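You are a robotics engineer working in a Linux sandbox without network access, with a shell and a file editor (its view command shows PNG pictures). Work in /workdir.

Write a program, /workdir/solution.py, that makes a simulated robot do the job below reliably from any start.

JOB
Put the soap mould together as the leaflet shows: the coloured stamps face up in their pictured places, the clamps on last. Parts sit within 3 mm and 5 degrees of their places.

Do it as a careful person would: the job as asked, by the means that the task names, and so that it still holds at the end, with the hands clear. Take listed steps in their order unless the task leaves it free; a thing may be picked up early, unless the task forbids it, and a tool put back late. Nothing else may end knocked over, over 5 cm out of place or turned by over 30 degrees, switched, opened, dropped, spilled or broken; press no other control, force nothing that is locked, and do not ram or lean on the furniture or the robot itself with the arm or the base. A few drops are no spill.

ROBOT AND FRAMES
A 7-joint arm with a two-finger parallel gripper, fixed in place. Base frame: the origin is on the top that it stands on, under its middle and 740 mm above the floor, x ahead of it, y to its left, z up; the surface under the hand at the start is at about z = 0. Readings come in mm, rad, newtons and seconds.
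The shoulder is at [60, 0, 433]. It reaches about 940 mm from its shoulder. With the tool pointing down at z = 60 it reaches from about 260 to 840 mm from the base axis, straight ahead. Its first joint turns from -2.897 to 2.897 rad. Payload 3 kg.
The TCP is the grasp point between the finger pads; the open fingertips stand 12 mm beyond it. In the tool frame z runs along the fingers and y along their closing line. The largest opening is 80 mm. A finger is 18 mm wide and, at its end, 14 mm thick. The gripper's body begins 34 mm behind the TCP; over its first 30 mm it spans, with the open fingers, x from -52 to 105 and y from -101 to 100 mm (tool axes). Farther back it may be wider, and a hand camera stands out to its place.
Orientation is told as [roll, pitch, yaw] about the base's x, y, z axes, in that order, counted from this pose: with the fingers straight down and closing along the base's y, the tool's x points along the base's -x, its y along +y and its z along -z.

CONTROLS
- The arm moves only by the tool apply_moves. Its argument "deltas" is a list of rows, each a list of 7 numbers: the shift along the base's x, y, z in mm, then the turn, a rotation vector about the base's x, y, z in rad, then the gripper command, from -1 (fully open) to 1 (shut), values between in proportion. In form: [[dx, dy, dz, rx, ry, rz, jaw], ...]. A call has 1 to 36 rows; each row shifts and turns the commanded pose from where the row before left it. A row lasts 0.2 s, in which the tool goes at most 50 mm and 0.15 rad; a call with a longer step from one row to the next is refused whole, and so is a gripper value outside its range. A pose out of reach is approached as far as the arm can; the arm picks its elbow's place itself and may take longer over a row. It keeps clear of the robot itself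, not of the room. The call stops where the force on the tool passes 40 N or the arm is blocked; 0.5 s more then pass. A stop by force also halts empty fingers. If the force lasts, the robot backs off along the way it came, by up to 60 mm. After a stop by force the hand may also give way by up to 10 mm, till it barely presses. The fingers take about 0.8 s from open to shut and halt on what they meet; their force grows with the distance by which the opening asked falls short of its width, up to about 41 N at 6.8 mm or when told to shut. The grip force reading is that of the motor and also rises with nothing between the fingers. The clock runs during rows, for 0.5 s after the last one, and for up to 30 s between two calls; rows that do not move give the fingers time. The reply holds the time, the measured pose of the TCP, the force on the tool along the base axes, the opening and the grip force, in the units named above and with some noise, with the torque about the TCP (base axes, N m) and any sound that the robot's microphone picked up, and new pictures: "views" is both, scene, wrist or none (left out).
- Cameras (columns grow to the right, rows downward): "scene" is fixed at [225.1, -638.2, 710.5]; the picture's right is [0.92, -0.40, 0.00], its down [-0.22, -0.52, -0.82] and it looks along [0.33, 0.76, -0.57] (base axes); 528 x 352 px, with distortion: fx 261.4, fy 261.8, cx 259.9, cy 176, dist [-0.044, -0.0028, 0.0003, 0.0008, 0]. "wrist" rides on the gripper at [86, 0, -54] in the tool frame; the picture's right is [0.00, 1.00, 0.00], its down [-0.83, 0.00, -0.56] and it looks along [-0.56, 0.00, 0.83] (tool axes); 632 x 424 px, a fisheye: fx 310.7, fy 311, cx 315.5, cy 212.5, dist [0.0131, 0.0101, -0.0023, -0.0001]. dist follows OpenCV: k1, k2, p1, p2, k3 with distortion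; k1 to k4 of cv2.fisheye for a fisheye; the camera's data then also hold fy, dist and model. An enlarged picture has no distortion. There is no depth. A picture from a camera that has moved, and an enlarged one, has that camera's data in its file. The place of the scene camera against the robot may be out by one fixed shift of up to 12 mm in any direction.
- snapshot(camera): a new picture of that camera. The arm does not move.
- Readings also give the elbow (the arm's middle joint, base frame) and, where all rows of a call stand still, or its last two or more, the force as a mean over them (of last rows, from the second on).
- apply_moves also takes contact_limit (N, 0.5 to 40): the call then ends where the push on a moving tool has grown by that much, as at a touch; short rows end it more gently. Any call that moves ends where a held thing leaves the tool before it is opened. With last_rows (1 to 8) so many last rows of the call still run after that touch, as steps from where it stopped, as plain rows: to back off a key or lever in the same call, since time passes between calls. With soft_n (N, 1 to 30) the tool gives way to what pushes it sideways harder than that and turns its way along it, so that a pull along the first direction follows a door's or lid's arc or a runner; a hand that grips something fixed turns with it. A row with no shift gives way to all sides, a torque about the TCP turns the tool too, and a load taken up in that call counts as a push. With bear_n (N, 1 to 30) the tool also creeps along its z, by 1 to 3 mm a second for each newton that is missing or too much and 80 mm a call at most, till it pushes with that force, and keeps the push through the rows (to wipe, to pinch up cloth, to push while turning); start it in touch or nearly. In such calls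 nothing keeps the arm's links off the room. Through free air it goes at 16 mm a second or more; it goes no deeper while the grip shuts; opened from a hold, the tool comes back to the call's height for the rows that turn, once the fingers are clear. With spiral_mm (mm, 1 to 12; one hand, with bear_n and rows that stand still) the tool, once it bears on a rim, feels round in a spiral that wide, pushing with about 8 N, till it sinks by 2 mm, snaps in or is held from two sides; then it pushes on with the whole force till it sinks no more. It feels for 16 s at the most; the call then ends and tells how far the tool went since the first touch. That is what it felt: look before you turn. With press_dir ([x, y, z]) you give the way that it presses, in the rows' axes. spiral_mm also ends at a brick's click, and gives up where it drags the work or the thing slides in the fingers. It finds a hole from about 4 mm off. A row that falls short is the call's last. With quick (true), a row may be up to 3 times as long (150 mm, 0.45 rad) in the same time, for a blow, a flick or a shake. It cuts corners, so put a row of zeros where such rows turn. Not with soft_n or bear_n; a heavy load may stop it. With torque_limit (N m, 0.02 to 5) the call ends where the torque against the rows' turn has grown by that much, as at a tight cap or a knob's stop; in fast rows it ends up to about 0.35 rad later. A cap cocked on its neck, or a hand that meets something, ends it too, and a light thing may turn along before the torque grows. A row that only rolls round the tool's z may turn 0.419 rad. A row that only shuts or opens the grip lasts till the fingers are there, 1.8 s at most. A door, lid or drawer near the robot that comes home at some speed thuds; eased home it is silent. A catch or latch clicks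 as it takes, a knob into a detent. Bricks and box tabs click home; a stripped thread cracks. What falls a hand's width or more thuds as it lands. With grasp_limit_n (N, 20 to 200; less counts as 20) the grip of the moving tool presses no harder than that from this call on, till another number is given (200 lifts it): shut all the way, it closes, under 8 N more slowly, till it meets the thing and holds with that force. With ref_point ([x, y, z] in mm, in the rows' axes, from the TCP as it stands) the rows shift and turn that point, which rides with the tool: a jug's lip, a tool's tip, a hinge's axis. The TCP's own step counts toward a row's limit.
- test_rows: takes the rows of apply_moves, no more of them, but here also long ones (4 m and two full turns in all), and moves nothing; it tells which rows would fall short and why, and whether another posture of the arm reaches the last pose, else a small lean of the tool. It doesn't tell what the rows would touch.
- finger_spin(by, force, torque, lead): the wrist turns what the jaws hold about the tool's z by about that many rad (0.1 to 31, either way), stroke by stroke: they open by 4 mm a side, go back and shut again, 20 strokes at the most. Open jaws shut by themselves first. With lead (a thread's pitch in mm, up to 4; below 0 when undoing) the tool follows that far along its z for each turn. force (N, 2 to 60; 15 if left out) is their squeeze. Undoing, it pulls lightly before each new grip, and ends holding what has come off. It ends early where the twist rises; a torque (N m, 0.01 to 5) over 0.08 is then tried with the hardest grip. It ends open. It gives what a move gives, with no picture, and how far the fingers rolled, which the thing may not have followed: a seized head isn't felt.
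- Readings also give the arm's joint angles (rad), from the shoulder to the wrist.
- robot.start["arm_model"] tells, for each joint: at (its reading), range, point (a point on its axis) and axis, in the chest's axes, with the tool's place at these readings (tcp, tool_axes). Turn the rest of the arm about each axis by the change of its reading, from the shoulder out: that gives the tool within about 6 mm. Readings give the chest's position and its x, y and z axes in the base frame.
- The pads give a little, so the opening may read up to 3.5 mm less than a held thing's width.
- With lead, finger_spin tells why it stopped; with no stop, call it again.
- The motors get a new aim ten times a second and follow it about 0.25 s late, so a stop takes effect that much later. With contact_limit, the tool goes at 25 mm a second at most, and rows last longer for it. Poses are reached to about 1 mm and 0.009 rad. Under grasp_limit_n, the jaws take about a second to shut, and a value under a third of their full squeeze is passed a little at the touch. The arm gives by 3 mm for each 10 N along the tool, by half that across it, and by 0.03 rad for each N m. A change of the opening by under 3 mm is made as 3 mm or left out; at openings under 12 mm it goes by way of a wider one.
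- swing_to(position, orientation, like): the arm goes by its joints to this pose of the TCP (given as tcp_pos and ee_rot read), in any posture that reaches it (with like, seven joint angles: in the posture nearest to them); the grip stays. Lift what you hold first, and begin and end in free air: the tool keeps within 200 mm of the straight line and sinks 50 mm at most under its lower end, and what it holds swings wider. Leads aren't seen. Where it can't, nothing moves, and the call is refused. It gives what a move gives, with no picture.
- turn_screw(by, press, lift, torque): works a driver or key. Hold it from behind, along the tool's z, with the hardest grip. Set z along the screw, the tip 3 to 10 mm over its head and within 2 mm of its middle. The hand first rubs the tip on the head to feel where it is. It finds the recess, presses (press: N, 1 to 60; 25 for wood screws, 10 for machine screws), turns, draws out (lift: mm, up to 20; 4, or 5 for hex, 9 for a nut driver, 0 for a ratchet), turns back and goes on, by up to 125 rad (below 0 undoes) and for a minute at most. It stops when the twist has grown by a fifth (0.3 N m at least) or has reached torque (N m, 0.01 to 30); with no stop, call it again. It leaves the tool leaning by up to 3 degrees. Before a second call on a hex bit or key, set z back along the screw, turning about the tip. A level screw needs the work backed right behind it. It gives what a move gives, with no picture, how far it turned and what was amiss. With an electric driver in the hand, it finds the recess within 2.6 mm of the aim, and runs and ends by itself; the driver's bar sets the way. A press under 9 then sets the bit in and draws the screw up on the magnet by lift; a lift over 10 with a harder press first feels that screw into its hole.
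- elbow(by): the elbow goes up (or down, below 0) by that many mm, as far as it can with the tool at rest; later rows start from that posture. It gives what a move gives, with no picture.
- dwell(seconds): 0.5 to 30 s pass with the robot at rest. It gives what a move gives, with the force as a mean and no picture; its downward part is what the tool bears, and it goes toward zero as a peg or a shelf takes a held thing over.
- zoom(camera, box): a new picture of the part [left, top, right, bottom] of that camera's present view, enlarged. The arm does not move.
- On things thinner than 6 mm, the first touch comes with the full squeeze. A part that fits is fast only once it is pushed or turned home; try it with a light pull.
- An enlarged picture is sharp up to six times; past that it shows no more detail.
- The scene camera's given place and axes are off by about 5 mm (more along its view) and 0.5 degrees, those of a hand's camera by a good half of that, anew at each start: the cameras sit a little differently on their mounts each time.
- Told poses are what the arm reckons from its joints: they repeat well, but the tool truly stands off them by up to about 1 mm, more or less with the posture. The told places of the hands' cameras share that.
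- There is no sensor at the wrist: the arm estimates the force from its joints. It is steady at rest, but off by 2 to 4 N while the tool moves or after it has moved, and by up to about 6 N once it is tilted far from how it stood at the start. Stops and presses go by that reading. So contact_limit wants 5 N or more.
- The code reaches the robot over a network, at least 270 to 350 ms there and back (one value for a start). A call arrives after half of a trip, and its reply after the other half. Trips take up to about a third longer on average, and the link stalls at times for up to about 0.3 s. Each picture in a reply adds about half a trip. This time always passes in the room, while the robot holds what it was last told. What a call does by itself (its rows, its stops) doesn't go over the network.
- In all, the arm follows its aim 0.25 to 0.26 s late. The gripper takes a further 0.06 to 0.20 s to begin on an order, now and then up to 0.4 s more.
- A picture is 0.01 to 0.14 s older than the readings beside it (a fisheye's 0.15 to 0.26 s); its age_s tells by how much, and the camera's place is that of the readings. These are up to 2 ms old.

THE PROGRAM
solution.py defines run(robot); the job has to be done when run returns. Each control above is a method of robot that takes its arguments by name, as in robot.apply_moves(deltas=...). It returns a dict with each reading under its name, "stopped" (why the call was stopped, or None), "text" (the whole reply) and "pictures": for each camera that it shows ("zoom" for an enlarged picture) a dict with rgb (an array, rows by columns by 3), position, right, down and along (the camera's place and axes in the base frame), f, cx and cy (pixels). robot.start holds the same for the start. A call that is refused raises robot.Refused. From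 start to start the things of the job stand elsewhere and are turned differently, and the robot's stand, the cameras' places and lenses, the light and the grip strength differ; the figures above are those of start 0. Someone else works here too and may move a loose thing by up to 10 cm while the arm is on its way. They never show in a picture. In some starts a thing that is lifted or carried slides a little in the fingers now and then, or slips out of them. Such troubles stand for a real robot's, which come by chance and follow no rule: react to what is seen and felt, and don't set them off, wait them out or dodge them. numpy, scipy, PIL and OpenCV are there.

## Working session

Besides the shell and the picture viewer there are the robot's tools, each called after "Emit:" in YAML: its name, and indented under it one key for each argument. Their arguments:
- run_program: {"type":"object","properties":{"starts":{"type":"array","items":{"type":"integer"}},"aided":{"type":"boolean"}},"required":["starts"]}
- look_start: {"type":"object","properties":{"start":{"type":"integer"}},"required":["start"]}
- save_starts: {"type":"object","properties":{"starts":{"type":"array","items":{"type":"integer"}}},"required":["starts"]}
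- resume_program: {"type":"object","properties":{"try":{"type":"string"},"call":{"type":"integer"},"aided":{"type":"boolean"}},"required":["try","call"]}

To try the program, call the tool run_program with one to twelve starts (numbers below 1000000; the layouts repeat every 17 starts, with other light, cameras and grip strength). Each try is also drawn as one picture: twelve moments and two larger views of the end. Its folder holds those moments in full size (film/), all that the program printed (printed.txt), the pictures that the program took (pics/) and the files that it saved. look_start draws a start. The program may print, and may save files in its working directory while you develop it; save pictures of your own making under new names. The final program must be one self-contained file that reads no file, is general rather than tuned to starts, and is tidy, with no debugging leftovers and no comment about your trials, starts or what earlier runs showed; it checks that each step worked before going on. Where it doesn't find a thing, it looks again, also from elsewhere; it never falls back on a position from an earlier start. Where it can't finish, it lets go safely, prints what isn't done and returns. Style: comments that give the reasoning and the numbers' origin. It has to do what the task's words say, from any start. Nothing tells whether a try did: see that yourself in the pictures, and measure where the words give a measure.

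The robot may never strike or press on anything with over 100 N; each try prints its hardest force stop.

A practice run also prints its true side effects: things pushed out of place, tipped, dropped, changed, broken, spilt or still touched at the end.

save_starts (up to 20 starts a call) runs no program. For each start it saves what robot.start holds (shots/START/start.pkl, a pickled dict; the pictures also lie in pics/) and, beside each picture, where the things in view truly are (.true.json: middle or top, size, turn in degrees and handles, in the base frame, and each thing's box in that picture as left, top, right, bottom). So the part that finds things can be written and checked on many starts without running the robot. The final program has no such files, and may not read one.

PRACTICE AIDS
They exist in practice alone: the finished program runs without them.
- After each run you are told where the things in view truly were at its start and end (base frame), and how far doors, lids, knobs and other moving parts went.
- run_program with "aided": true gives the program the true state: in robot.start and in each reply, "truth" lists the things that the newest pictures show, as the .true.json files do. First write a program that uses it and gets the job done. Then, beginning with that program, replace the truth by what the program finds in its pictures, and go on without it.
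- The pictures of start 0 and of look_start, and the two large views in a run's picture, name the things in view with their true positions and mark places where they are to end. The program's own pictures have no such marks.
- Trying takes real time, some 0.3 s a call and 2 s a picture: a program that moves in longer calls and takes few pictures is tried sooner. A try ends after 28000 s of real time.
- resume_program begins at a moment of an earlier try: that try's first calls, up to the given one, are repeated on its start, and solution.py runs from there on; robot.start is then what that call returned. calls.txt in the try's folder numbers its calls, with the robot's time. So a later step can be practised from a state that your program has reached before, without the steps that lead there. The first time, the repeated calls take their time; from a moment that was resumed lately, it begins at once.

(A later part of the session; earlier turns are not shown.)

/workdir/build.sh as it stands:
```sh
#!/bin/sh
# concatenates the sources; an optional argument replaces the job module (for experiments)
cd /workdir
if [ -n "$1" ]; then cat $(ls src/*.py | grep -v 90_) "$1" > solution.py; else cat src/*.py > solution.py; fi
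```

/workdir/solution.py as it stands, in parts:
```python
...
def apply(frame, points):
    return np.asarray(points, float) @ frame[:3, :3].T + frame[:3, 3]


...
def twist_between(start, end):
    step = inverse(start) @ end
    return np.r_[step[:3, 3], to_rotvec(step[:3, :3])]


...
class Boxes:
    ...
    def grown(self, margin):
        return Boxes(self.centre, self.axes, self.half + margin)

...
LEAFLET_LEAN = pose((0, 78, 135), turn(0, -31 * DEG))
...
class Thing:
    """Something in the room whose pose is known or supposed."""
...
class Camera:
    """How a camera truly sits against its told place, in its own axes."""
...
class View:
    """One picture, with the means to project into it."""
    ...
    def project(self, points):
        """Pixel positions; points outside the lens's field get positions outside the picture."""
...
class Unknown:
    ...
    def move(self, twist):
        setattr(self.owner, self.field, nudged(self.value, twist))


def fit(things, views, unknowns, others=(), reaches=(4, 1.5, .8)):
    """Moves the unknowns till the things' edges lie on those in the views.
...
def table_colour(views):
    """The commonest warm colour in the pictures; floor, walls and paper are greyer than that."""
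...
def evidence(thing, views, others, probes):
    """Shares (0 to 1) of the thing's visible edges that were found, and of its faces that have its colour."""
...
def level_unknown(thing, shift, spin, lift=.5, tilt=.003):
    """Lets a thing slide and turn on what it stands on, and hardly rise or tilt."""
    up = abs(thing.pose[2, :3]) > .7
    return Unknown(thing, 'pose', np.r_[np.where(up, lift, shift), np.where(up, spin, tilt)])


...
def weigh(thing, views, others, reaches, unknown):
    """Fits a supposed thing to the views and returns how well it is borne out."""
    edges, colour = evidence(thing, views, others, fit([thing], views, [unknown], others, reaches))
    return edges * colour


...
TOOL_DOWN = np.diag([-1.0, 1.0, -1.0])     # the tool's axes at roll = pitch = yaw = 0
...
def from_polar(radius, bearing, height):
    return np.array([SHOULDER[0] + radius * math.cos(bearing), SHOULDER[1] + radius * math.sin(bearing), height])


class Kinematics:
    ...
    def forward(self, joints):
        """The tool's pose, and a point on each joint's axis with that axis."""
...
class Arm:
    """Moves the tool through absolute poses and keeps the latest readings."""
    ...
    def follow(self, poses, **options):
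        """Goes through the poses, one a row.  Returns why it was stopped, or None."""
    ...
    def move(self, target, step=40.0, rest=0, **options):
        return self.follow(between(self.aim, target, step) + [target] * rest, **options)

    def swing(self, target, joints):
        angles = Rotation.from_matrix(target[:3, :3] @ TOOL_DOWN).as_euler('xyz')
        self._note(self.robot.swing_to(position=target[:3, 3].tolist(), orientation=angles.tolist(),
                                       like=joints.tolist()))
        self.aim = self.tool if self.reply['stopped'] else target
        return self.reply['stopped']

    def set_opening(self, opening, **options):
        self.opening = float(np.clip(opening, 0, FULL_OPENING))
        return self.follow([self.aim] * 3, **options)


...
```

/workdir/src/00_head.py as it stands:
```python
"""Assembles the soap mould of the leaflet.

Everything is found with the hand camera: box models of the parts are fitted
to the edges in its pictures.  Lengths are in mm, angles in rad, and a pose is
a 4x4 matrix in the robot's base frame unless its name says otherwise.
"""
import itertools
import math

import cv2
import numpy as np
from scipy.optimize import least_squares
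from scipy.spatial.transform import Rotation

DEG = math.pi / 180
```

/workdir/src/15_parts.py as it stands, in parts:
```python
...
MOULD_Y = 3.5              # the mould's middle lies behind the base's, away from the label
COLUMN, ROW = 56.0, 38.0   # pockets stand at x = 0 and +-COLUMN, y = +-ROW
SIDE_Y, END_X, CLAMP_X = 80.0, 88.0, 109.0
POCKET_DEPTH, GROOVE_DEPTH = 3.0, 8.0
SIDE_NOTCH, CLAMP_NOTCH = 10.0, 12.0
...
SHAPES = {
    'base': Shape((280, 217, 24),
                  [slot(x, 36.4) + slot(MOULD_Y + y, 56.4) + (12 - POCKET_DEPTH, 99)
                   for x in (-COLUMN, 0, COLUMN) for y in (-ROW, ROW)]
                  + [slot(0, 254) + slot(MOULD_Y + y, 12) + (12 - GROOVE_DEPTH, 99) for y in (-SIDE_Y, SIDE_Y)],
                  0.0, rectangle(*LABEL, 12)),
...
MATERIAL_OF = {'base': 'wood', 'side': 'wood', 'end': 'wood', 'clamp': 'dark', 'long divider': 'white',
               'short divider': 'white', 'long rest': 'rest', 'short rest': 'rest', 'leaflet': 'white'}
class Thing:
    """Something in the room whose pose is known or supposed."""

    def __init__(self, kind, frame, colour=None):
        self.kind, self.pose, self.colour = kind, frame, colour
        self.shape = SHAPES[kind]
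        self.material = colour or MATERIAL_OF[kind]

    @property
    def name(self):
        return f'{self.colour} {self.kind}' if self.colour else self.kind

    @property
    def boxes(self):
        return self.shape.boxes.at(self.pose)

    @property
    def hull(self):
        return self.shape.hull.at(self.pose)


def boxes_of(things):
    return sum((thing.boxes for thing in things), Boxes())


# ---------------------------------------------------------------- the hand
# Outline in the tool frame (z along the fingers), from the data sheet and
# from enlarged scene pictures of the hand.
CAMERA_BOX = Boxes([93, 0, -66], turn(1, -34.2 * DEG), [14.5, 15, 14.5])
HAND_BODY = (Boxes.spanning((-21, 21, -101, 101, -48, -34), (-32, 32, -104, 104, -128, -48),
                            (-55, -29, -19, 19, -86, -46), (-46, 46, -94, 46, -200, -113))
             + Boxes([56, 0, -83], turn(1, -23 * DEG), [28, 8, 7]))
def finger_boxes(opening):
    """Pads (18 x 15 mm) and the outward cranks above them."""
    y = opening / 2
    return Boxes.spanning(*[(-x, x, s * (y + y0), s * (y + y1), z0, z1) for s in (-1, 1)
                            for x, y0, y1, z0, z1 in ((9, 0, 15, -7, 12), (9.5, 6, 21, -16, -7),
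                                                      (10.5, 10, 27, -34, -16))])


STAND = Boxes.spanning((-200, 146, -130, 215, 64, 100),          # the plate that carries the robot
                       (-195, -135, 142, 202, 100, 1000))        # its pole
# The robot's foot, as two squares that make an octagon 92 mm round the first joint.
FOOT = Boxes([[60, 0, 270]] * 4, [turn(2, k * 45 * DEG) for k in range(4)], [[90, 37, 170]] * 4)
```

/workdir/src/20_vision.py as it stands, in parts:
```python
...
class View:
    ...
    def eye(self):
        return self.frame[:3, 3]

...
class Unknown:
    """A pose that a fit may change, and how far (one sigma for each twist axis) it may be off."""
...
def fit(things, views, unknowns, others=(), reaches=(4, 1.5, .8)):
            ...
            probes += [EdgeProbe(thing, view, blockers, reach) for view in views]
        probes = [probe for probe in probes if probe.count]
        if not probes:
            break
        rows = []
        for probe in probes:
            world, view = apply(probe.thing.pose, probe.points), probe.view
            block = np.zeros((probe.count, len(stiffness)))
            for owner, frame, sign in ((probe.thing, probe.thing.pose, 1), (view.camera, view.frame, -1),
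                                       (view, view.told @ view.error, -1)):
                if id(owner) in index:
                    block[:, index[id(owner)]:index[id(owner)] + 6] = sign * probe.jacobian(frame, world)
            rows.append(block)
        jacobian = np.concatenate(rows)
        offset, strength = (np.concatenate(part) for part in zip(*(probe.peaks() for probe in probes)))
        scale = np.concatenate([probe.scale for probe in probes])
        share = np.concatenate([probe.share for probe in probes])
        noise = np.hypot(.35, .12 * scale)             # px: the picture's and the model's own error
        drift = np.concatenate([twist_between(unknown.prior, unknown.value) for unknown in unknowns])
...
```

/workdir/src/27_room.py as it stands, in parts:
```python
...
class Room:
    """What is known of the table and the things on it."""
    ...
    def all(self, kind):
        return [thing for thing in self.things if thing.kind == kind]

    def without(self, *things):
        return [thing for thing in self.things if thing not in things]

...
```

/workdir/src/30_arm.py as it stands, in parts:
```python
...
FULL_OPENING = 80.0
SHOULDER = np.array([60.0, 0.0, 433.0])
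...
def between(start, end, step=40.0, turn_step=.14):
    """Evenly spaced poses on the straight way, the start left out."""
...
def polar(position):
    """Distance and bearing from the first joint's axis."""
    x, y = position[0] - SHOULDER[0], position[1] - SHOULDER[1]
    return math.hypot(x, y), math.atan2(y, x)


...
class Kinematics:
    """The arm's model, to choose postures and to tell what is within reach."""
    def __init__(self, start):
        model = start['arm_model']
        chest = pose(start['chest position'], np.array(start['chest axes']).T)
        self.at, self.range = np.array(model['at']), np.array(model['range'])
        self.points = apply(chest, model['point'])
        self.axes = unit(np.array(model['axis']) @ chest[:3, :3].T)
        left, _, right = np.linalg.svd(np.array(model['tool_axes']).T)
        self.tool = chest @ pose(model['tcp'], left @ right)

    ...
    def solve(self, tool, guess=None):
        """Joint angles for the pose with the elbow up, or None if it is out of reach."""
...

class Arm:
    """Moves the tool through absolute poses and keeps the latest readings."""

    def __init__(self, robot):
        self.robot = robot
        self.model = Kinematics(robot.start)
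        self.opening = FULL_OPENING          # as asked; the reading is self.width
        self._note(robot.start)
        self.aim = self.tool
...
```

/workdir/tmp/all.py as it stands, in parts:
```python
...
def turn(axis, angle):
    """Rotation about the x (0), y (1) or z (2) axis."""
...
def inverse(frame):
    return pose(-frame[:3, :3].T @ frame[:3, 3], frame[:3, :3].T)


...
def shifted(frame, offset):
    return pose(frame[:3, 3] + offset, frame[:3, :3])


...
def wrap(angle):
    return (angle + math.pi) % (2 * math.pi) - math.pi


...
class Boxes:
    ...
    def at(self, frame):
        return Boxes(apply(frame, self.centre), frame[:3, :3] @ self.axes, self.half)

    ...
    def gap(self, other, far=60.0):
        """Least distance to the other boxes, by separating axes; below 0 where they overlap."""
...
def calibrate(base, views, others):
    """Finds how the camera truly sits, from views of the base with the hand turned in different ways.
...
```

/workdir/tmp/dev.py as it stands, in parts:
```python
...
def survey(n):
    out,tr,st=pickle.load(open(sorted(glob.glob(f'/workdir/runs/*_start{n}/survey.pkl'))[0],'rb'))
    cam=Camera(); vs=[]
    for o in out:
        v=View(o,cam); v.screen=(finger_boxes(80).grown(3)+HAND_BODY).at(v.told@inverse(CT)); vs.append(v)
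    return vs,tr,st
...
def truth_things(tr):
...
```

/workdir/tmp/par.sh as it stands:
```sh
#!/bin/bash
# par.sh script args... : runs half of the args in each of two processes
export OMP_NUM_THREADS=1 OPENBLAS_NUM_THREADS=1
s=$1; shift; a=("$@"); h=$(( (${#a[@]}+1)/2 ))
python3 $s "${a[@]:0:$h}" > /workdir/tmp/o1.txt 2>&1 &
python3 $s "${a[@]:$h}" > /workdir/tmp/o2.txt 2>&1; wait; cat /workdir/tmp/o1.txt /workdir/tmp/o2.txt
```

```bash
cd /workdir; python3 - <<'E'
p='src/15_parts.py'; s=open(p).read()
s=s.replace('''    """Something in the room whose pose is known or supposed."""

    def __init__(self, kind, frame, colour=None):
        self.kind, self.pose, self.colour = kind, frame, colour
        self.shape = SHAPES[kind]
        self.material = colour or MATERIAL_OF[kind]
''','''    """Something in the room whose pose is known or supposed.  It may ride on the base or the arm."""

    def __init__(self, kind, frame, colour=None):
        self.kind, self.colour = kind, colour
        self.carrier, self.local = None, frame
        self.shape = SHAPES[kind]
        self.material = colour or MATERIAL_OF[kind]

    @property
    def pose(self):
        return self.local if self.carrier is None else self.carrier.pose @ self.local

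    @pose.setter
    def pose(self, frame):
        self.local = frame if self.carrier is None else inverse(self.carrier.pose) @ frame

    def ride(self, carrier):
        frame, self.carrier = self.pose, carrier
        self.pose = frame
''')
s=s.replace('''# ---------------------------------------------------------------- the hand
''','''class Place:
    """A seat in the mould, in the base's frame."""

    def __init__(self, kind, x, y, bottom, yaws, depth, colour=None):
        self.kind, self.colour, self.depth = kind, colour, depth      # depth: from first touch to seated
        position = (x, MOULD_Y + y, 12 + bottom + SHAPES[kind].size[2] / 2)
        self.poses = [pose(position, turn(2, yaw * DEG)) for yaw in yaws]
        self.name = f'{colour} {kind}' if colour else kind
        self.part = None


def leaflet_steps():
    """The seats in the leaflet's order, step by step.  Seen from the label, +x is right and +y is back."""
    stamps = [[Place('stamp', x, y, -POCKET_DEPTH, [90], POCKET_DEPTH, colour)
               for x, colour in zip((-COLUMN, 0, COLUMN), colours)]
              for y, colours in ((ROW, ('pink', 'orange', 'yellow')), (-ROW, ('green', 'purple', 'blue')))]
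    return stamps + [
        [Place('side', 0, s * SIDE_Y, -GROOVE_DEPTH, [90 + s * 90], GROOVE_DEPTH) for s in (1, -1)],
        [Place('end', s * END_X, 0, 0, [s * 90], 46) for s in (-1, 1)],
        [Place('long divider', 0, 0, 0, [0, 180], 46)],
        [Place('short divider', s * COLUMN / 2, 0, 0, [90, -90], 46) for s in (-1, 1)],
        [Place('clamp', s * CLAMP_X, 0, 46 - SIDE_NOTCH - CLAMP_NOTCH, [90, -90], SIDE_NOTCH + CLAMP_NOTCH)
         for s in (-1, 1)]]


# ---------------------------------------------------------------- the hand
''')
s=s.replace("# The robot's foot, as two squares that make an octagon 92 mm round the first joint.","# The robot's foot: four crossed boxes make an octagon round the first joint, as wide as the arm keeps off it.")
open(p,'w').write(s)
p='src/20_vision.py'; s=open(p).read()
s=s.replace('''            for owner, frame, sign in ((probe.thing, probe.thing.pose, 1), (view.camera, view.frame, -1),
                                       (view, view.told @ view.error, -1)):
''','''            moving = [(thing, thing.pose, 1) for thing in (probe.thing, probe.thing.carrier) if thing]
            for owner, frame, sign in moving + [(view.camera, view.frame, -1), (view, view.told @ view.error, -1)]:
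''')
open(p,'w').write(s)
import re
for p in ('src/25_search.py','src/27_room.py'):
    s=open(p).read(); s=re.sub(r"Unknown\((\w+), 'pose'",r"Unknown(\1, 'local'",s); open(p,'w').write(s)
p='src/30_arm.py'; s=open(p).read()
a,b=s.split('class Arm:')
b=b.replace('self.tool','self.pose')
open(p,'w').write(a+'class Arm:'+b)
E
cat > src/40_plan.py <<'E'


# ---------------------------------------------------------------- planning grips and ways

TRAVEL_Z = 175.0       # a held part then passes well over the mould and the rests, which are under 80 mm high
PAD_LENGTH = 19.0
FINGER_ROOM = (10.0, 4.0)      # mm left between each open finger and the part: to take it, to let it go


def hand_boxes(opening):
    return finger_boxes(opening) + HAND_BODY + CAMERA_BOX


def lowest(boxes):
    return (boxes.centre[:, 2] - (abs(boxes.axes[:, 2]) * boxes.half).sum(1)).min()


def highest(boxes):
    return (boxes.centre[:, 2] + (abs(boxes.axes[:, 2]) * boxes.half).sum(1)).max()


class Grip:
    """The tool's pose in a part's frame, with the width between the pads and how awkward the hold is."""

    def __init__(self, tool, width, cost):
        self.tool, self.width, self.cost = tool, width, cost


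@functools.lru_cache(None)
def grips_for(kind):
    """The fingers come in over any face, leaning about their closing line."""
    size, grips, axes = SHAPES[kind].size, [], np.eye(3)
    for close, over in itertools.permutations(range(3), 2):
        if size[close] > FULL_OPENING - 2 * FINGER_ROOM[0]:
            continue
        along = 3 - close - over
        most = max(size[along] / 2 - 8, 0)
        offsets = [s * d for d in (0, 10, 20, 35, 55, 75, 100) if d <= most for s in ((1, -1) if d else (1,))]
        bites = [d for d in (3.2, 5, 7, 9, 13, 20) if d < size[over] and (d > 4 or size[over] < 5)]
        for face, side, lean, offset, bite in itertools.product(
                (1, -1), (1, -1), np.arange(-40, 41, 10) * DEG, offsets, bites):
            z, y = -face * axes[over], side * axes[close]
            rotation = np.c_[np.cross(y, z), y, z] @ turn(1, lean)
            reach = 12 * math.cos(lean) + 9 * abs(math.sin(lean))        # from the TCP to the pad's deepest corner
            position = offset * axes[along] + face * (size[over] / 2 - bite + reach) * axes[over] - 6 * math.sin(lean) * np.cross(y, z)
            # The weight twists a part out of a grip that is off its middle, shallow or on a pad's corner.
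            cost = (abs(offset) / (8 + .2 * most)) ** 1.3 + 12 / bite + size[close] / 30
            grips.append(Grip(pose(position, rotation), size[close], cost + (lean / (25 * DEG)) ** 2))
    return grips, np.array([grip.tool for grip in grips]), np.array([grip.cost for grip in grips])


class Way:
    """Tool poses from a working pose out into free air, and the arm's posture at the last."""

    def __init__(self, poses, joints):
        self.poses, self.joints = poses, joints


class Plan:
    def __init__(self, grip, target, fetch, bring):
        self.grip, self.target, self.fetch, self.bring = grip, target, fetch, bring


class Planner:
    def __init__(self, model, room):
        self.model, self.room = model, room

    def obstacles(self, *left_out):
        return boxes_of(self.room.without(*left_out)) + STAND + FOOT + self.room.walls

    @staticmethod
    def fits(hand, tool, obstacles, margin):
        placed = hand.at(tool)
        return lowest(placed) > .6 and placed.gap(obstacles, margin + 1) > margin

    def way_out(self, tool, hand, load, rise, obstacles, margin):
        """Rises by at least `rise`, then goes on to the travel height: upright if it can, else aslant."""
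        joints = self.model.solve(tool)
        if joints is None:
            return None
        bearing = polar(tool[:3, 3])[1]
        outward, ahead = np.array([math.cos(bearing), math.sin(bearing), 0]), np.array([1., 0, 0])
        hang = tool[2, 3] - lowest((hand + load).at(tool))
        climb = np.array([0, 0, max(TRAVEL_Z, hang + 125, tool[2, 3] + rise + 20) - tool[2, 3]])
        for first, aside, level in ((rise + 30, 0 * ahead, 0), (rise + 30, 70 * outward, 0), (rise, 70 * outward, 0),
                                    (rise, 140 * outward, 0), (rise, 110 * ahead, 0), (rise, -70 * outward, 0),
                                    (rise, 110 * ahead, .6), (rise, 110 * outward, .6)):
            up = np.array([0, 0, min(first, climb[2] - 10)])
            poses = [tool] + [shifted(tool, offset) for offset in [up] + [up + level * aside] * (level > 0) + [climb + aside]]
            steps = [p for a, b in zip(poses, poses[1:]) for p in between(a, b, 20)]
            if not all(self.fits(hand, p, obstacles, margin) for p in steps):
                continue
            if not all(load.at(p).gap(obstacles, 1) > (.5 if p[2, 3] - tool[2, 3] >= rise else -3) for p in steps):
                continue
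            posture = joints
            for step in steps[1::2] + poses[-1:]:
                posture = None if posture is None else self.model.solve(step, posture)
            if posture is not None:
                return Way(poses, self.model.solve(poses[-1]) if self.model.solve(poses[-1]) is not None else posture)
        return None

    def plan(self, part, targets, depth, margins=(5, 2.5, 1), refused=(), effort=60):
        """The handiest grip that takes the part from where it is to one of the target poses, or None."""
        grips, tools, costs = grips_for(part.kind)
        obstacles, ranked = self.obstacles(part), []
        for n, target in enumerate(targets):
            ends = [frame @ tools for frame in (part.pose, target)]
            # The tool points down more than sideways, and its fingers close about level.
            good = np.all([(end[:, 2, 2] < -.3) & (abs(end[:, 2, 1]) < .5) for end in ends], 0)
            extra = sum(self._strain(end) for end in ends)
            ranked += [(costs[k] + extra[k], k, n) for k in np.flatnonzero(good) if (k, n) not in refused]
        ranked.sort()
        rise = self.rise_for(part)
        unreachable = set()
        for margin in margins:
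            fetches, tried = {}, 0
            for _, k, n in ranked:
                grip, target = grips[k], targets[n]
                if (k, n) in unreachable or fetches.get(k, True) is None:
                    continue
                take, leave = (hand_boxes(grip.width + 2 * room) for room in FINGER_ROOM)
                load = part.shape.hull.at(inverse(grip.tool))
                if not self.fits(take, part.pose @ grip.tool, obstacles, margin) or load.gap(HAND_BODY + CAMERA_BOX, 6) < 5:
                    fetches[k] = None
                    continue
                if not self.fits(leave, target @ grip.tool, obstacles, min(margin, 1) if depth else margin):
                    continue
                if any(self.model.solve(frame @ grip.tool) is None for frame in (part.pose, target)):
                    unreachable.add((k, n))
                    continue
                load = part.shape.boxes.at(inverse(grip.tool))
                if k not in fetches:
                    fetches[k] = self.way_out(part.pose @ grip.tool, take, load, rise, obstacles, margin)
                bring = fetches[k] and self.way_out(target @ grip.tool, leave, load, depth + 8, obstacles, min(margin, 1))
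                if bring:
                    return Plan(grip, target, fetches[k], bring), (k, n)
                tried += 1
                if tried > effort:
                    break
        return None, None

    @staticmethod
    def _strain(tools):
        """What it costs the arm to hold the tool so: it likes its wrist 300 to 730 mm out, and the last joint off its stops."""
        wrist = tools[:, :2, 3] - 250 * tools[:, :2, 2] - SHOULDER[:2]
        radius = np.linalg.norm(wrist, axis=1)
        twist = wrap(np.arctan2(-tools[:, 0, 1], tools[:, 1, 1]) - np.arctan2(wrist[:, 1], wrist[:, 0]) - 45 * DEG)
        return (np.maximum(0, 300 - radius) / 25 + np.maximum(0, radius - 730) / 15
                + np.maximum(0, abs(twist) - 140 * DEG) / (10 * DEG) + 3 * (1 + tools[:, 2, 2]))

    def rise_for(self, part):
        """How far the part must go straight up to be clear of what it stands in or beside."""
        near = [thing for thing in self.room.without(part) if thing.kind != 'leaflet' and part.hull.gap(thing.hull, 9) < 4]
        return max([0] + [highest(thing.hull) - lowest(part.hull) for thing in near]) + 6
E
sed -i 's/^import itertools/import functools\nimport itertools/' src/00_head.py
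cat > tmp/pl.py <<'E'
exec(open('/workdir/tmp/dev.py').read())
for n in map(int,sys.argv[1:]):
    vs,tr,st=survey(n); R=Room(); R.things=truth_things(tr); base=R.all('base')[0]
    P=Planner(Kinematics(st),R); t0=time.time(); out=[]; mx=0
    for step in leaflet_steps():
        for pl in step:
            c=[t for t in R.things if (t.kind,t.colour)==(pl.kind,pl.colour) and t.carrier is None]
            if not c: out.append(pl.name+':absent'); continue
            part=c[0]; t1=time.time()
            plan,key=P.plan(part,[base.pose@p for p in pl.poses],pl.depth); mx=max(mx,time.time()-t1)
            if plan is None: out.append(pl.name+':NONE'); part.pose=base.pose@pl.poses[0]
            else:
                g=plan.grip.tool; lean=round(np.degrees(np.arccos(-g[2,2]))); part.pose=plan.target
                if lean or abs(g[:2,3]).max()>25 or len(plan.fetch.poses)>3: out.append(f'{pl.name}:{lean}/{g[0,3]:.0f}/{plan.grip.width:.0f}')
            part.ride(base)
    print(n%17,f'{time.time()-t0:.0f}s max {mx:.0f}',' '.join(out),flush=True)
E
tmp/par.sh tmp/pl.py $(seq 17 33)
```

```text
0 3s max 1 orange stamp:20/0/56 green stamp:30/3/36 purple stamp:NONE blue stamp:NONE side:10/-1/12 side:10/-11/12 end:10/1/12 clamp:10/-1/12 clamp:10/11/12
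1 2s max 0 orange stamp:10/0/56 yellow stamp:NONE green stamp:20/-12/36 purple stamp:NONE blue stamp:NONE side:20/12/12 side:20/-57/12 end:10/-1/12 long divider:20/2/4 clamp:10/1/12 clamp:10/1/12
2 1s max 0 orange stamp:30/0/56 yellow stamp:20/0/56 blue stamp:20/2/36 side:10/-1/12 clamp:10/1/12 clamp:10/1/12
3 7s max 5 pink stamp:10/-1/36 orange stamp:30/0/56 yellow stamp:NONE purple stamp:NONE blue stamp:20/-8/36 side:10/-1/12 end:20/-2/12 end:NONE clamp:10/1/12 clamp:NONE
4 2s max 0 pink stamp:20/2/36 orange stamp:10/0/56 green stamp:NONE purple stamp:NONE blue stamp:NONE side:20/2/12 side:20/-22/12 long divider:10/1/4 clamp:10/-11/12 clamp:10/1/12
5 1s max 0 pink stamp:10/-1/36 orange stamp:10/0/56 yellow stamp:20/0/56 green stamp:10/-1/36 purple stamp:30/3/36 blue stamp:NONE side:10/1/12 side:10/-1/12 clamp:10/-1/12 clamp:10/-1/12
6 2s max 0 orange stamp:NONE yellow stamp:NONE green stamp:20/-2/36 purple stamp:NONE blue stamp:NONE side:10/1/12 side:10/-1/12 end:10/21/12 clamp:10/1/12 clamp:10/74/12
7 1s max 0 orange stamp:NONE yellow stamp:40/0/56 blue stamp:NONE clamp:10/-1/12 clamp:10/-1/12
8 1s max 0 yellow stamp:40/0/56 green stamp:10/1/36 purple stamp:20/12/36 blue stamp:30/0/56 side:10/-1/12 side:20/-12/12 end:10/1/12 long divider:10/-1/4 clamp:10/-1/12 clamp:10/-1/12
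9 2s max 0 pink stamp:20/2/36 orange stamp:20/0/56 yellow stamp:20/0/56 green stamp:20/2/36 purple stamp:10/0/56 blue stamp:NONE side:10/1/12 side:20/-37/12 clamp:10/1/12 clamp:10/1/12
10 2s max 1 orange stamp:40/0/56 yellow stamp:10/0/56 purple stamp:NONE blue stamp:NONE side:10/-1/12 side:50/-122/12 end:20/2/12 long divider:20/-2/4 short divider:10/-21/4 short divider:10/-21/4 clamp:10/1/12 clamp:30/78/12
11 2s max 0 pink stamp:30/0/56 yellow stamp:NONE green stamp:20/2/36 purple stamp:NONE blue stamp:NONE side:10/-1/12 side:10/-21/12 end:10/1/12 clamp:10/-1/12 clamp:10/11/12
12 1s max 0 pink stamp:10/-1/36 orange stamp:10/0/56 green stamp:20/-2/36 blue stamp:40/4/36 side:10/21/12 side:20/-2/12 long divider:10/1/4 clamp:10/-21/12 clamp:10/1/12
13 3s max 2 pink stamp:20/-2/36 yellow stamp:20/-18/36 purple stamp:20/-18/36 blue stamp:10/-11/36 side:20/37/12 side:20/-37/12 long divider:30/3/4 clamp:10/-1/12 clamp:NONE
14 1s max 0 pink stamp:10/0/56 orange stamp:20/0/56 green stamp:10/1/36 purple stamp:NONE blue stamp:NONE side:10/-11/12 end:10/1/12 clamp:10/-1/12 clamp:10/11/12
15 3s max 1 orange stamp:NONE yellow stamp:30/0/56 green stamp:20/2/36 purple stamp:NONE blue stamp:NONE side:10/-11/12 end:NONE clamp:10/21/12 clamp:10/-11/12
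16 2s max 1 pink stamp:20/2/36 orange stamp:NONE yellow stamp:10/0/56 green stamp:10/1/36 purple stamp:NONE blue stamp:NONE side:10/-1/12 clamp:10/1/12 clamp:10/1/12
```

```bash
cd /workdir; sed -i 's/FINGER_ROOM = (10.0, 4.0) /FINGER_ROOM = (9.0, 2.5)  /; s/min(margin, 1) if depth else margin/min(margin, .8) if depth else margin/; s/obstacles, min(margin, 1))/obstacles, min(margin, .8))/' src/40_plan.py
cat > tmp/t2.py <<'E'
exec(open('/workdir/tmp/dev.py').read())
vs,tr,st=survey(17); R=Room(); R.things=truth_things(tr); base=R.all('base')[0]
P=Planner(Kinematics(st),R); part=R.all('side')[0]; pl=leaflet_steps()[2][0]; T=base.pose@pl.poses[0]
grips,tools,costs=grips_for('side'); ob=P.obstacles(part)
for k in np.argsort(costs)[:40]:
    g=grips[k]
    if g.tool[2,2]<-.9 and g.width==12:
        print(k,g.tool[:3,3],round(g.cost,2),P._strain((part.pose@tools)[k:k+1]),P._strain((T@tools)[k:k+1]),hand_boxes(30).at(part.pose@g.tool).gap(ob),hand_boxes(17).at(T@g.tool).gap(ob),P.model.solve(part.pose@g.tool),P.model.solve(T@g.tool))
E
python3 tmp/t2.py
```

```text
804 [ 0.  0. 19.] 1.0 [3.66] [0.] 6.50707900631579 26.0 [ 0.72  0.96  0.26  1.69 -0.42  0.55 -3.61] [ 0.58  0.55 -0.    2.69 -0.   -0.1  -1.  ]
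1389 [ 0.  0. 19.] 1.0 [0.] [2.8] 6.50707900631579 26.0 [ 0.98  0.93  0.    1.71  0.    0.5  -0.73] [ 0.58  0.55  0.03  2.69  0.17 -0.1   2.01]
869 [ 1.04  0.   20.38] 1.16 [3.98] [0.05] 6.507079006315786 26.0 [ 0.57  0.98  0.38  1.78 -0.51  0.35 -3.61] [ 0.79  0.54 -0.21  2.62 -0.42  0.1  -0.55]
739 [-1.04  0.   20.38] 1.16 [3.46] [0.05] 6.507079006315812 26.0 [ 0.87  0.98  0.15  1.57 -0.36  0.76 -3.61] [ 0.12  0.61  0.39  2.72  0.26 -0.24 -1.39]
1454 [-1.04  0.   20.38] 1.16 [0.05] [2.22] 6.507079006315812 26.0 [ 1.03  0.97 -0.03  1.58 -0.13  0.73 -0.59] [ 0.12  0.61  0.39  2.72  0.26 -0.24  1.75]
1324 [ 1.04  0.   20.38] 1.16 [0.05] [3.38] 6.507079006315786 26.0 [ 0.9   0.91  0.08  1.8   0.19  0.31 -0.94] [ 1.07  0.58 -0.3   2.63  0.41  0.1   1.96]
809 [10.  0. 19.] 1.22 [3.72] [0.] 6.507079006315765 26.0 [ 0.71  0.95  0.26  1.72 -0.43  0.53 -3.61] [ 0.6   0.55 -0.    2.68 -0.   -0.09 -0.97]
814 [-10.   0.  19.] 1.22 [3.6] [0.] 6.507079006315815 26.0 [ 0.74  0.98  0.26  1.66 -0.41  0.56 -3.61] [ 0.55  0.55 -0.    2.71 -0.   -0.11 -1.02]
1399 [-10.   0.  19.] 1.22 [0.] [2.66] 6.507079006315815 26.0 [ 0.99  0.95  0.    1.67  0.    0.52 -0.72] [ 0.55  0.55  0.03  2.7   0.14 -0.11  2.01]
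1394 [10.  0. 19.] 1.22 [0.] [2.92] 6.507079006315765 26.0 [ 0.97  0.92  0.    1.74  0.    0.49 -0.74] [ 0.61  0.55  0.03  2.67  0.19 -0.08  2.01]
803 [ 0.  0. 26.] 1.32 [3.66] [0.] 6.50707900631579 33.0 [ 0.72  0.95  0.27  1.7  -0.42  0.55 -3.61] [ 0.58  0.52 -0.    2.7  -0.   -0.08 -1.  ]
1388 [ 0.  0. 26.] 1.32 [0.] [2.8] 6.50707900631579 33.0 [ 0.98  0.91  0.    1.72  0.    0.51 -0.73] [ 0.58  0.52  0.03  2.7   0.17 -0.08  2.01]
```

```bash
cd /workdir; sed -i "s/if lean or abs/if lean>20 or abs/" tmp/pl.py; tmp/par.sh tmp/pl.py $(seq 17 33)
```

```text
0 2s max 0 green stamp:30/3/36
1 0s max 0 blue stamp:40/-14/36 side:20/-57/12
2 0s max 0 orange stamp:30/0/56
3 5s max 5 orange stamp:30/0/56 yellow stamp:30/-13/36 end:NONE clamp:NONE
4 1s max 0 green stamp:NONE blue stamp:30/3/36
5 1s max 0 purple stamp:30/3/36 blue stamp:30/3/36
6 1s max 0 clamp:0/55/12
7 1s max 0 orange stamp:NONE yellow stamp:40/0/56 blue stamp:40/24/36
8 1s max 0 blue stamp:30/0/56
9 2s max 0 side:20/-37/12
10 1s max 0 orange stamp:30/3/36 side:50/-122/12 clamp:30/78/12
11 2s max 1 pink stamp:30/0/56 yellow stamp:NONE
12 0s max 0 blue stamp:30/0/56
13 1s max 0 side:20/37/12 side:20/-37/12 long divider:30/3/4 clamp:20/-53/12
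14 1s max 0 blue stamp:30/23/36
15 1s max 1 orange stamp:40/24/36 end:NONE
16 0s max 0 orange stamp:30/23/36
```

```bash
cd /workdir; ls runs; d=$(ls -d runs/*/pics | while read x; do ls $x | grep -q zoom && echo $x; done | head -4); echo $d; for x in $d; do ls $x | head -8; done; x=$(echo $d | cut -d' ' -f3); for f in $(ls $x/*.json | grep -v true | sed -n 3,6p); do echo $f; cat $f; echo; done
```

```text
002_start1
003_start4
004_start2
005_start3
006_start2
007_start0
008_start2
009_start2
010_start2
011_start17
011_start18
011_start19
011_start20
011_start21
011_start22
012_start21
012_start23
012_start24
012_start25
012_start26
012_start27
012_start28
012_start29
012_start30
012_start31
012_start32
012_start33
013_start20
014_start20
015_start35
015_start37
015_start39
015_start41
015_start42
015_start44
015_start46
015_start47
015_start50
runs/003_start4/pics runs/004_start2/pics runs/005_start3/pics runs/006_start2/pics
000_scene.json
000_scene.png
000_wrist.json
000_wrist.png
001_scene.json
001_scene.png
001_wrist.json
001_wrist.png
000_scene.json
000_scene.png
000_wrist.json
000_wrist.png
001_wrist.json
001_wrist.png
002_zoom.json
002_zoom.png
000_scene.json
000_scene.png
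000_wrist.json
000_wrist.png
001_zoom.json
001_zoom.png
002_zoom.json
002_zoom.png
000_scene.json
000_scene.png
000_wrist.json
000_wrist.png
137_scene.json
137_scene.png
138_zoom.json
138_zoom.png
runs/005_start3/pics/001_zoom.json
{"position": [394.6, -491.9, 707.2], "right": [0.8326, 0.5539, 0.0], "down": [0.4334, -0.6514, -0.6227], "along": [-0.3449, 0.5185, -0.7824], "f": 608.8, "cx": 289.6, "cy": 217.9, "age_s": 0.024}
runs/005_start3/pics/002_zoom.json
{"position": [394.6, -491.9, 707.2], "right": [0.8326, 0.5539, 0.0], "down": [0.4334, -0.6514, -0.6227], "along": [-0.3449, 0.5185, -0.7824], "f": 865.9, "cx": -200.4, "cy": 662.4, "age_s": 0.036}
runs/005_start3/pics/004_zoom.json
{"position": [394.6, -491.9, 707.2], "right": [0.8326, 0.5539, 0.0], "down": [0.4334, -0.6514, -0.6227], "along": [-0.3449, 0.5185, -0.7824], "f": 518.0, "cx": 42.7, "cy": 301.8, "age_s": 0.04}
runs/005_start3/pics/010_wrist.json
{"position": [309.6, 183.9, 304.4], "right": [0.9664, 0.2572, -0.0038], "down": [0.2148, -0.7988, 0.562], "along": [0.1415, -0.5439, -0.8272], "f": 310.7, "cx": 315.5, "cy": 212.5, "fy": 311.0, "dist": [0.0131, 0.0101, -0.0023, -0.0001], "model": "fisheye", "age_s": 0.191}
```

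```bash
cd /workdir; for r in 004_start2 008_start2 009_start2; do ls runs/$r/pics | grep -v true | grep json | tr '\n' ' ' | cut -c1-400; echo; done; for f in runs/008_start2/pics/00[1-5]*.json; do case $f in *true*) continue;; esac; echo $f; cat $f; echo; done; python3 -c "
import cv2,glob
for f in sorted(glob.glob('/workdir/runs/008_start2/pics/*zoom.png'))[:4]: print(cv2.imread(f).shape)"; ls runs/008_start2; grep -n zoom runs/008_start2/*.py | head
```

```text
000_scene.json 000_wrist.json 001_wrist.json 002_zoom.json 003_zoom.json 004_zoom.json 005_zoom.json 006_zoom.json 007_wrist.json 009_zoom.json 010_zoom.json 011_zoom.json 013_wrist.json 015_zoom.json 016_zoom.json 017_wrist.json 018_zoom.json 019_zoom.json 022_wrist.json 023_zoom.json 024_wrist.json 026_zoom.json 

000_scene.json 000_wrist.json 001_wrist.json 002_zoom.json 003_wrist.json 005_zoom.json 006_wrist.json 007_zoom.json 008_wrist.json 010_zoom.json 011_wrist.json 012_zoom.json 013_wrist.json 015_zoom.json 017_wrist.json 019_zoom.json 021_wrist.json 023_zoom.json 024_wrist.json 025_zoom.json 026_wrist.json 028_zoom.json 029_wrist.json 030_zoom.json 031_wrist.json 033_zoom.json 034_wrist.json 035_zoo

000_scene.json 000_wrist.json 

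runs/008_start2/pics/001_wrist.json
{"position": [394.3, 101.1, 314.4], "right": [0.7107, 0.7035, 0.0017], "down": [0.6785, -0.6861, 0.2626], "along": [0.1859, -0.1855, -0.9649], "f": 310.7, "cx": 315.5, "cy": 212.5, "fy": 311.0, "dist": [0.0131, 0.0101, -0.0023, -0.0001], "model": "fisheye", "age_s": 0.178}
runs/008_start2/pics/002_zoom.json
{"position": [394.2, 101.2, 314.4], "right": [0.7102, 0.704, 0.0016], "down": [0.6789, -0.6856, 0.263], "along": [0.1861, -0.1857, -0.9648], "f": 592.9, "cx": 314.5, "cy": 373.0, "age_s": 0.174}
runs/008_start2/pics/003_wrist.json
{"position": [321.8, 174.0, 238.9], "right": [0.7103, 0.7039, 0.0018], "down": [0.5374, -0.5439, 0.6444], "along": [0.4547, -0.4568, -0.7646], "f": 310.7, "cx": 315.5, "cy": 212.5, "fy": 311.0, "dist": [0.0131, 0.0101, -0.0023, -0.0001], "model": "fisheye", "age_s": 0.179}
runs/008_start2/pics/005_zoom.json
{"position": [321.9, 173.9, 238.9], "right": [0.7106, 0.7036, 0.0013], "down": [0.5376, -0.544, 0.6443], "along": [0.4541, -0.4571, -0.7647], "f": 592.9, "cx": 314.5, "cy": 373.0, "age_s": 0.161}
(632, 632, 3)
(632, 632, 3)
(632, 632, 3)
(632, 632, 3)
calls.txt
film
film.png
pics
printed.txt
solution.py
29:    return robot.zoom(camera='wrist',box=[int(cx-h),int(cy-h),int(cx+h),int(cy+h)])
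```

```bash
cd /workdir; sed -n 18,32p runs/008_start2/solution.py; grep -n "zoom" runs/004_start2/solution.py | head; for f in runs/004_start2/pics/00[2-6]_zoom.json; do python3 -c "
import json,cv2;d=json.load(open('$f'));print(d['f'],d['cx'],d['cy'],cv2.imread('$f'.replace('json','png')).shape)"; done
```

```text
def save(name,pic):
    pickle.dump(pic,open(name+'.pkl','wb'))
def cam_go(a,target,dist,yaw,tilt,views='none'):
    # camera axis passes through target, tilt = angle of the view from straight down (toward yaw direction)
    d=np.array([np.sin(tilt)*np.cos(yaw),np.sin(tilt)*np.sin(yaw),-np.cos(tilt)])
    c=np.array(target)-dist*d
    pitch=np.radians(34.2)-tilt
    R=(Rot.from_euler('z',yaw)*Rot.from_euler('y',pitch)).as_matrix()@R0
    p=c-R@np.array([86,0,-54.])
    return a.go(p,yaw,pitch,views=views)
def zc(robot,cx,cy,h):
    return robot.zoom(camera='wrist',box=[int(cx-h),int(cy-h),int(cx+h),int(cy+h)])
import time
def run(robot):
    a=Arm(robot); D=np.radians; t=time.time()
29:    return robot.zoom(camera='wrist',box=[int(cx-h),int(cy-h),int(cx+h),int(cy+h)])
555.6 314.6 317.1 (632, 632, 3)
1247.4 608.4 568.6 (632, 632, 3)
1248.5 608.4 67.6 (632, 632, 3)
1245.2 18.7 568.4 (632, 632, 3)
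1246.4 18.8 67.8 (632, 632, 3)
```

```bash
cd /workdir; python3 - <<'E'
p='src/40_plan.py'; s=open(p).read()
s=s.replace('''    def __init__(self, tool, width, cost):
        self.tool, self.width, self.cost = tool, width, cost''','''    def __init__(self, tool, width, bite, cost):
        self.tool, self.width, self.bite, self.cost = tool, width, bite, cost''')
s=s.replace("Grip(pose(position, rotation), size[close], cost","Grip(pose(position, rotation), size[close], bite, cost")
s=s.replace("take, load, rise, obstacles, margin)","take, load, max(rise, grip.bite + 5), obstacles, margin)")
s=s.replace("leave, load, depth + 8, obstacles","leave, load, max(depth + 8, grip.bite + 5), obstacles")
s=s.replace('''    @staticmethod
    def _strain''','''    def swing_is_clear(self, start, end, body, obstacles):
        """Follows the straight way between two postures."""
        for part in np.linspace(0, 1, 3 + int(abs(end - start).max() / .08))[1:-1]:
            placed = body.at(self.model.forward(start + part * (end - start))[0])
            if lowest(placed) < 95 or placed.gap(obstacles, 13) < 12:
                return False
        return True

    @staticmethod
    def _strain''')
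open(p,'w').write(s)
E
cat > src/50_work.py <<'E'


# ---------------------------------------------------------------- handling the parts

TOUCH = 9.0            # N: above the force reading's own wander, and too little to shift the base
HOVER = 7.0            # mm between a held part and its seat's rim while both are measured


class Trouble(Exception):
    """A step did not work out; the part is tried afresh."""


class Worker:
    def __init__(self, robot):
        self.robot, self.arm = robot, Arm(robot)
        self.camera, self.room = Camera(), Room()
        self.planner = Planner(self.arm.model, self.room)
        self.held = None

    # ------------------------------------------------------------ pictures

    def _view(self, picture):
        return View(picture, self.camera, (finger_boxes(self.arm.width).grown(2.5) + HAND_BODY).at(self.arm.pose))

    def look(self):
        return self._view(self.robot.snapshot(camera='wrist')['pictures']['wrist'])

    def enlarge(self, view, points, least=105):
        """An enlarged picture of the part of the view that holds these points."""
        height, width = view.rgb.shape[:2]
        pixels = view.project(points).reshape(-1, 2)
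        half = np.clip(np.ptp(pixels, axis=0).max() / 2 + 12, least / 2, height / 2 - 1)
        middle = np.clip((pixels.min(0) + pixels.max(0)) / 2, half, np.array([width, height]) - half)
        box = [int(value) for value in (*(middle - half), *(middle + half))]
        return self._view(self.robot.zoom(camera='wrist', box=box)['pictures']['zoom'])

    # ------------------------------------------------------------ moving

    def body(self):
        hand = hand_boxes(self.arm.width)
        return hand + self.held.shape.hull.at(self.held.local) if self.held else hand

    def travel(self, target, joints):
        """Swings to a pose in free air: directly, or else by way of higher ones."""
        def aloft(tool):
            radius, bearing = polar(tool[:3, 3])
            high = pose(from_polar(np.clip(radius, 400, 600), bearing, 420), tool[:3, :3])
            return high, self.arm.model.solve(high)

        obstacles = self.planner.obstacles(self.held)
        here, there = aloft(self.arm.pose), aloft(target)
        for via in ([], [there], [here], [here, there]):
            stops = via + [(target, joints)]
            postures = [self.arm.joints] + [posture for _, posture in stops]
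            if any(posture is None for posture in postures) or not all(
                    self.planner.swing_is_clear(a, b, self.body(), obstacles) for a, b in zip(postures, postures[1:])):
                continue
            try:
                for stop in stops:
                    self.check(self.arm.swing(*stop))
                return
            except self.robot.Refused as refusal:
                print('REFUSED', refusal)
                continue
        raise Trouble('no clear way')

    def check(self, stopped):
        if stopped:
            raise Trouble(f'stopped: {stopped}')

    def run_through(self, poses, step=25.0, **options):
        rows = [p for a, b in zip([self.arm.aim] + poses, poses) for p in between(a, b, step)]
        return self.arm.follow(rows, **options)

    def settle_on(self, target):
        """The arm ignores turns under half a degree, so it comes to the pose from a wider turn and from above."""
        aside = pose(target[:3, 3] + [0, 0, 4], turn(2, 1.5 * DEG) @ target[:3, :3])
        self.check(self.run_through([aside, aside, target, target]))

    # ------------------------------------------------------------ taking a part

    def sight(self, part, views, reaches=(5, 2.5, 1.2)):
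        others = self.room.without(part)
        return weigh(part, views, others, reaches, level_unknown(part, 4, .04, 2, .02))

    def pick(self, part, plan):
        arm, grip = self.arm, plan.grip
        arm.opening = grip.width + 2 * FINGER_ROOM[0]
        before = part.pose
        self.check(self.run_through(plan.fetch.poses[:0:-1]))
        score = self.sight(part, [self.look()])
        print(f'  near {score:.2f} moved', twist_between(before, part.pose) * [1, 1, 1, 57, 57, 57])
        tool = part.pose @ grip.tool
        self.settle_on(shifted(tool, [0, 0, min(grip.bite + 8, arm.aim[2, 3] - tool[2, 3])]))
        self.check(arm.move(tool, 10, contact_limit=TOUCH + 3))
        arm.set_opening(0)
        print('  width', arm.width, arm.reply['gripper_force'], arm.force)
        if abs(arm.width - grip.width + 1.5) > 2.5:
            raise Trouble('missed')
        self.held = part
        part.ride(arm)
        offset = tool[:3, 3] - plan.fetch.poses[0][:3, 3]
        self.check(arm.move(shifted(tool, plan.fetch.poses[1][:3, 3] - plan.fetch.poses[0][:3, 3]), 8))
        self.check(self.run_through(plan.fetch.poses[2:]))

    # ------------------------------------------------------------ seating a part

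    def measure(self, views, reaches=(4, 1.8, .9)):
        """Fits the held part, the base and the parts on it to the same pictures."""
        base, held = self.room.all('base')[0], self.held
        seated = [thing for thing in self.room.things if thing.carrier is base]
        across = abs(held.local[1, :3]) > .7
        unknowns = [Unknown(base, 'local', [2, 2, 1, .003, .003, .01]),
                    Unknown(held, 'local', np.r_[np.where(across, 1, 3), np.where(across, .05, .01)])]
        unknowns += [Unknown(thing, 'local', [.3, .3, .2, .003, .002, .003]) for thing in seated]
        things = [base, held] + seated
        probes = fit(things, views, unknowns, self.room.without(*things), reaches)
        self.probes = probes
        return [evidence(thing, views, things, probes)[0] for thing in (base, held)]
E
cat > tmp/aid.py <<'E'
import pickle
np.set_printoptions(precision=2,suppress=True,linewidth=170)
def truth_things(tr):
    out=[]
    for t in tr:
        nm=t['name']; T=pose(t['centre'],turn(2,t['yaw']*DEG)); col=None
        if 'stamp' in nm: k='stamp'; col=nm.split()[0]; T[2,3]=5.5; T=T@pose((0,0,0),turn(2,90*DEG))
        elif 'base' in nm: k='base'
        elif 'rest' in nm: k='long rest' if t['size'][1]>200 else 'short rest'
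        elif 'leaflet' in nm:
            k='leaflet'; T=pose(list(t['centre'][:2])+[0],T[:3,:3])@pose((0,-96.5,0))@LEAFLET_LEAN
        elif nm in('long divider','short divider'): k=nm
        else: k=nm.split()[-1]
        if k not in SHAPES: continue
        if t.get('tilt',0)>45 and k!='stamp': T=T@pose((0,0,0),turn(0,90*DEG))
        if not any(o.kind==k and np.linalg.norm(o.pose[:3,3]-T[:3,3])<8 for o in out): out.append(Thing(k,T,col))
    return out
def draw(view,probes,k=1):
    im=cv2.resize(view.rgb,None,fx=k,fy=k,interpolation=cv2.INTER_CUBIC)
    for p in probes:
        if p.view is view:
            for q,a in zip(view.project(apply(p.thing.pose,p.points)),p.agreed):
                cv2.circle(im,tuple(int(round(((x+.5)*k-.5)*8)) for x in q),8,(0,255,0) if a>.25 else (255,0,0),-1,cv2.LINE_AA,3)
    return im[...,::-1]
def TW(a,b): return twist_between(a,b)*[1,1,1,57.3,57.3,57.3]
def aided_start(robot,layout):
    w=Worker(robot); a=w.arm
    tr=pickle.load(open(sorted(__import__('glob').glob(f'/workdir/runs/*_start{17+layout}/survey.pkl'))[0],'rb'))[1] if layout is not None else robot.start['truth']
    w.room.things=truth_things(tr); base=w.room.all('base')[0]
    a.move(shifted(a.pose,[0,0,max(0,380-a.pose[2,3])]))
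    B=base.pose[:3,3]; r,b=polar(B); vs=[]
    for tw in (-90,0,90,180):
        R=turn(2,b+tw*DEG)@turn(1,14*DEG)
        for d in range(0,200,20):
            eye=B+np.array([0,0,300])-turn(2,b+tw*DEG)@np.array([70,0,0])+d*np.array([math.cos(b),math.sin(b),0])
            T=pose((0,0,0),R@TOOL_DOWN); T[:3,3]=eye-T[:3,:3]@np.array([86,0,-54]); q=a.model.solve(T)
            if q is not None and abs(q[2])<.4 and polar(T[:3,3])[0]>300: break
        a.swing(T,q); vs.append(w.look())
    w.camera.table=table_colour(vs)
    print('cal',calibrate(base,vs,w.room.without(base)),TW(np.eye(4),w.camera.offset),base.pose[:3,3])
    return w,base
E
cat > tmp/job0.py <<'E'
def run(robot):
    w,base=aided_start(robot,None if 1 else 0); a=w.arm; n=0
    steps=leaflet_steps()
    for pl in [steps[0][0],steps[0][1]]+[p for s in steps[2:] for p in s]:
        part=[t for t in w.room.things if (t.kind,t.colour)==(pl.kind,pl.colour) and t.carrier is None][0]
        plan,key=w.planner.plan(part,[base.pose@p for p in pl.poses],pl.depth)
        seat=inverse(base.pose)@plan.target
        print(pl.name,plan.grip.tool[:3,3],plan.grip.bite)
        w.travel(plan.fetch.poses[-1],plan.fetch.joints)
        w.pick(part,plan)
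        w.travel(plan.bring.poses[-1],plan.bring.joints)
        w.run_through(plan.bring.poses[:0:-1])
        for k in range(6):
            w.settle_on(shifted(base.pose@seat@inverse(part.local),[0,0,pl.depth+HOVER]))
            v=w.look(); l0,b0=part.local,base.pose
            ev=w.measure([v]); n+=1
            cv2.imwrite(f'm{n}.png',draw(v,w.probes,2))
            print('  meas',np.array(ev),'held',TW(l0,part.local),'base',TW(b0,base.pose))
            T=base.pose@seat@inverse(part.local)
            w.settle_on(shifted(T,[0,0,pl.depth+2]))
            e=TW(base.pose@seat,part.pose)
            why=a.move(shifted(T,[0,0,-.5]),4,contact_limit=TOUCH)
            e2=TW(base.pose@seat,part.pose)
            print('  peck',e,'->',e2,why and why[:30],a.force)
            if e2[2]<1.2: break
        a.set_opening(plan.grip.width+2*FINGER_ROOM[1])
        w.held=None; part.ride(base); part.local=seat
        w.run_through(plan.bring.poses[1:])
E
cat tmp/aid.py tmp/job0.py > tmp/job.py; ./build.sh tmp/job.py; python3 -c "import ast;ast.parse(open('solution.py').read())"; grep -A20 "== start 2 " tmp/list.txt | head -22
```

```text
== start 2 [460.2, 149.8, 332.8] [0.0, 0.0, 0.0] scene [ 219.1 -492.8  705.6] [-0.0548  0.4639 -0.8842] 223.4 (352, 528, 3) 310.7 (424, 632, 3) [-0.2, 0.0, 433.0]
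   blue soap stamp [197, -147, 6] [36, 56, 11] -147  
   dark mould clamp [648, 232, 20] [208, 12, 28] -144  
   dark mould clamp [676, 193, 20] [208, 12, 28] -144  
   green soap stamp [280, -192, 6] [36, 56, 11] 48  
   long divider [705, 155, 29] [172, 4, 46] -144  
   mould end [398, -154, 23] [158, 12, 46] -41  
   mould end [472, -436, 23] [158, 12, 46] -31  
   mould side [733, 116, 33] [254, 12, 54] -144  
   mould side [762, 78, 33] [254, 12, 54] 36  
   orange soap stamp [213, 45, 6] [36, 56, 11] -164  
   pink soap stamp [544, -109, 6] [36, 56, 11] 136  
   purple soap stamp [259, -367, 6] [36, 56, 11] -166  
   short divider [329, -237, 29] [156, 4, 46] -135  
   short divider [359, -267, 29] [156, 4, 46] -135  
   soap mould base [449, 46, 12] [280, 217, 24] -135  
   yellow soap stamp [251, -49, 6] [36, 56, 11] -2  
== start 3 [281.8, 465.2, 305.6] [0.0, 0.0, 0.0] scene [ 394.6 -491.9  707.2] [-0.3449  0.5185 -0.7824] 243.5 (352, 528, 3) 310.7 (424, 632, 3) [0.1, 0.0, 433.0]
   blue soap stamp [270, -64, 6] [36, 56, 11] -78  
   dark mould clamp [-6, 369, 14] [208, 12, 28] -1  
   dark mould clamp [248, 567, 20] [208, 12, 28] -90  
```

```bash
cd /workdir; cat > tmp/t3.py <<'E'
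exec(open('/workdir/tmp/dev.py').read())
L={}
for n in range(17,34):
    out,tr,st=pickle.load(open(sorted(glob.glob(f'/workdir/runs/*_start{n}/survey.pkl'))[0],'rb'))
    L[n%17]=[{k:(list(map(float,t[k])) if k in('centre','size') else t[k]) for k in('name','centre','size','yaw','tilt') if k in t} for t in tr]
    th=truth_things(tr); print(n%17,len(th),end='; ')
open('/workdir/tmp/truths.py','w').write('TRUTHS='+repr(L)+'\n')
E
python3 tmp/t3.py; python3 - <<'E'
p='/workdir/tmp/aid.py'; s=open(p).read()
import re
s=re.sub(r"    tr=pickle.load.*\n","    tr=TRUTHS[layout]\n",s); open(p,'w').write(s)
E
sed -i 's/None if 1 else 0/2/' tmp/job0.py; cat tmp/truths.py tmp/aid.py tmp/job0.py > tmp/job.py; ./build.sh tmp/job.py
```

```text
0 19; 1 18; 2 19; 3 19; 4 18; 5 19; 6 19; 7 18; 8 19; 9 18; 10 19; 11 19; 12 18; 13 18; 14 19; 15 19; 16 19; 
```

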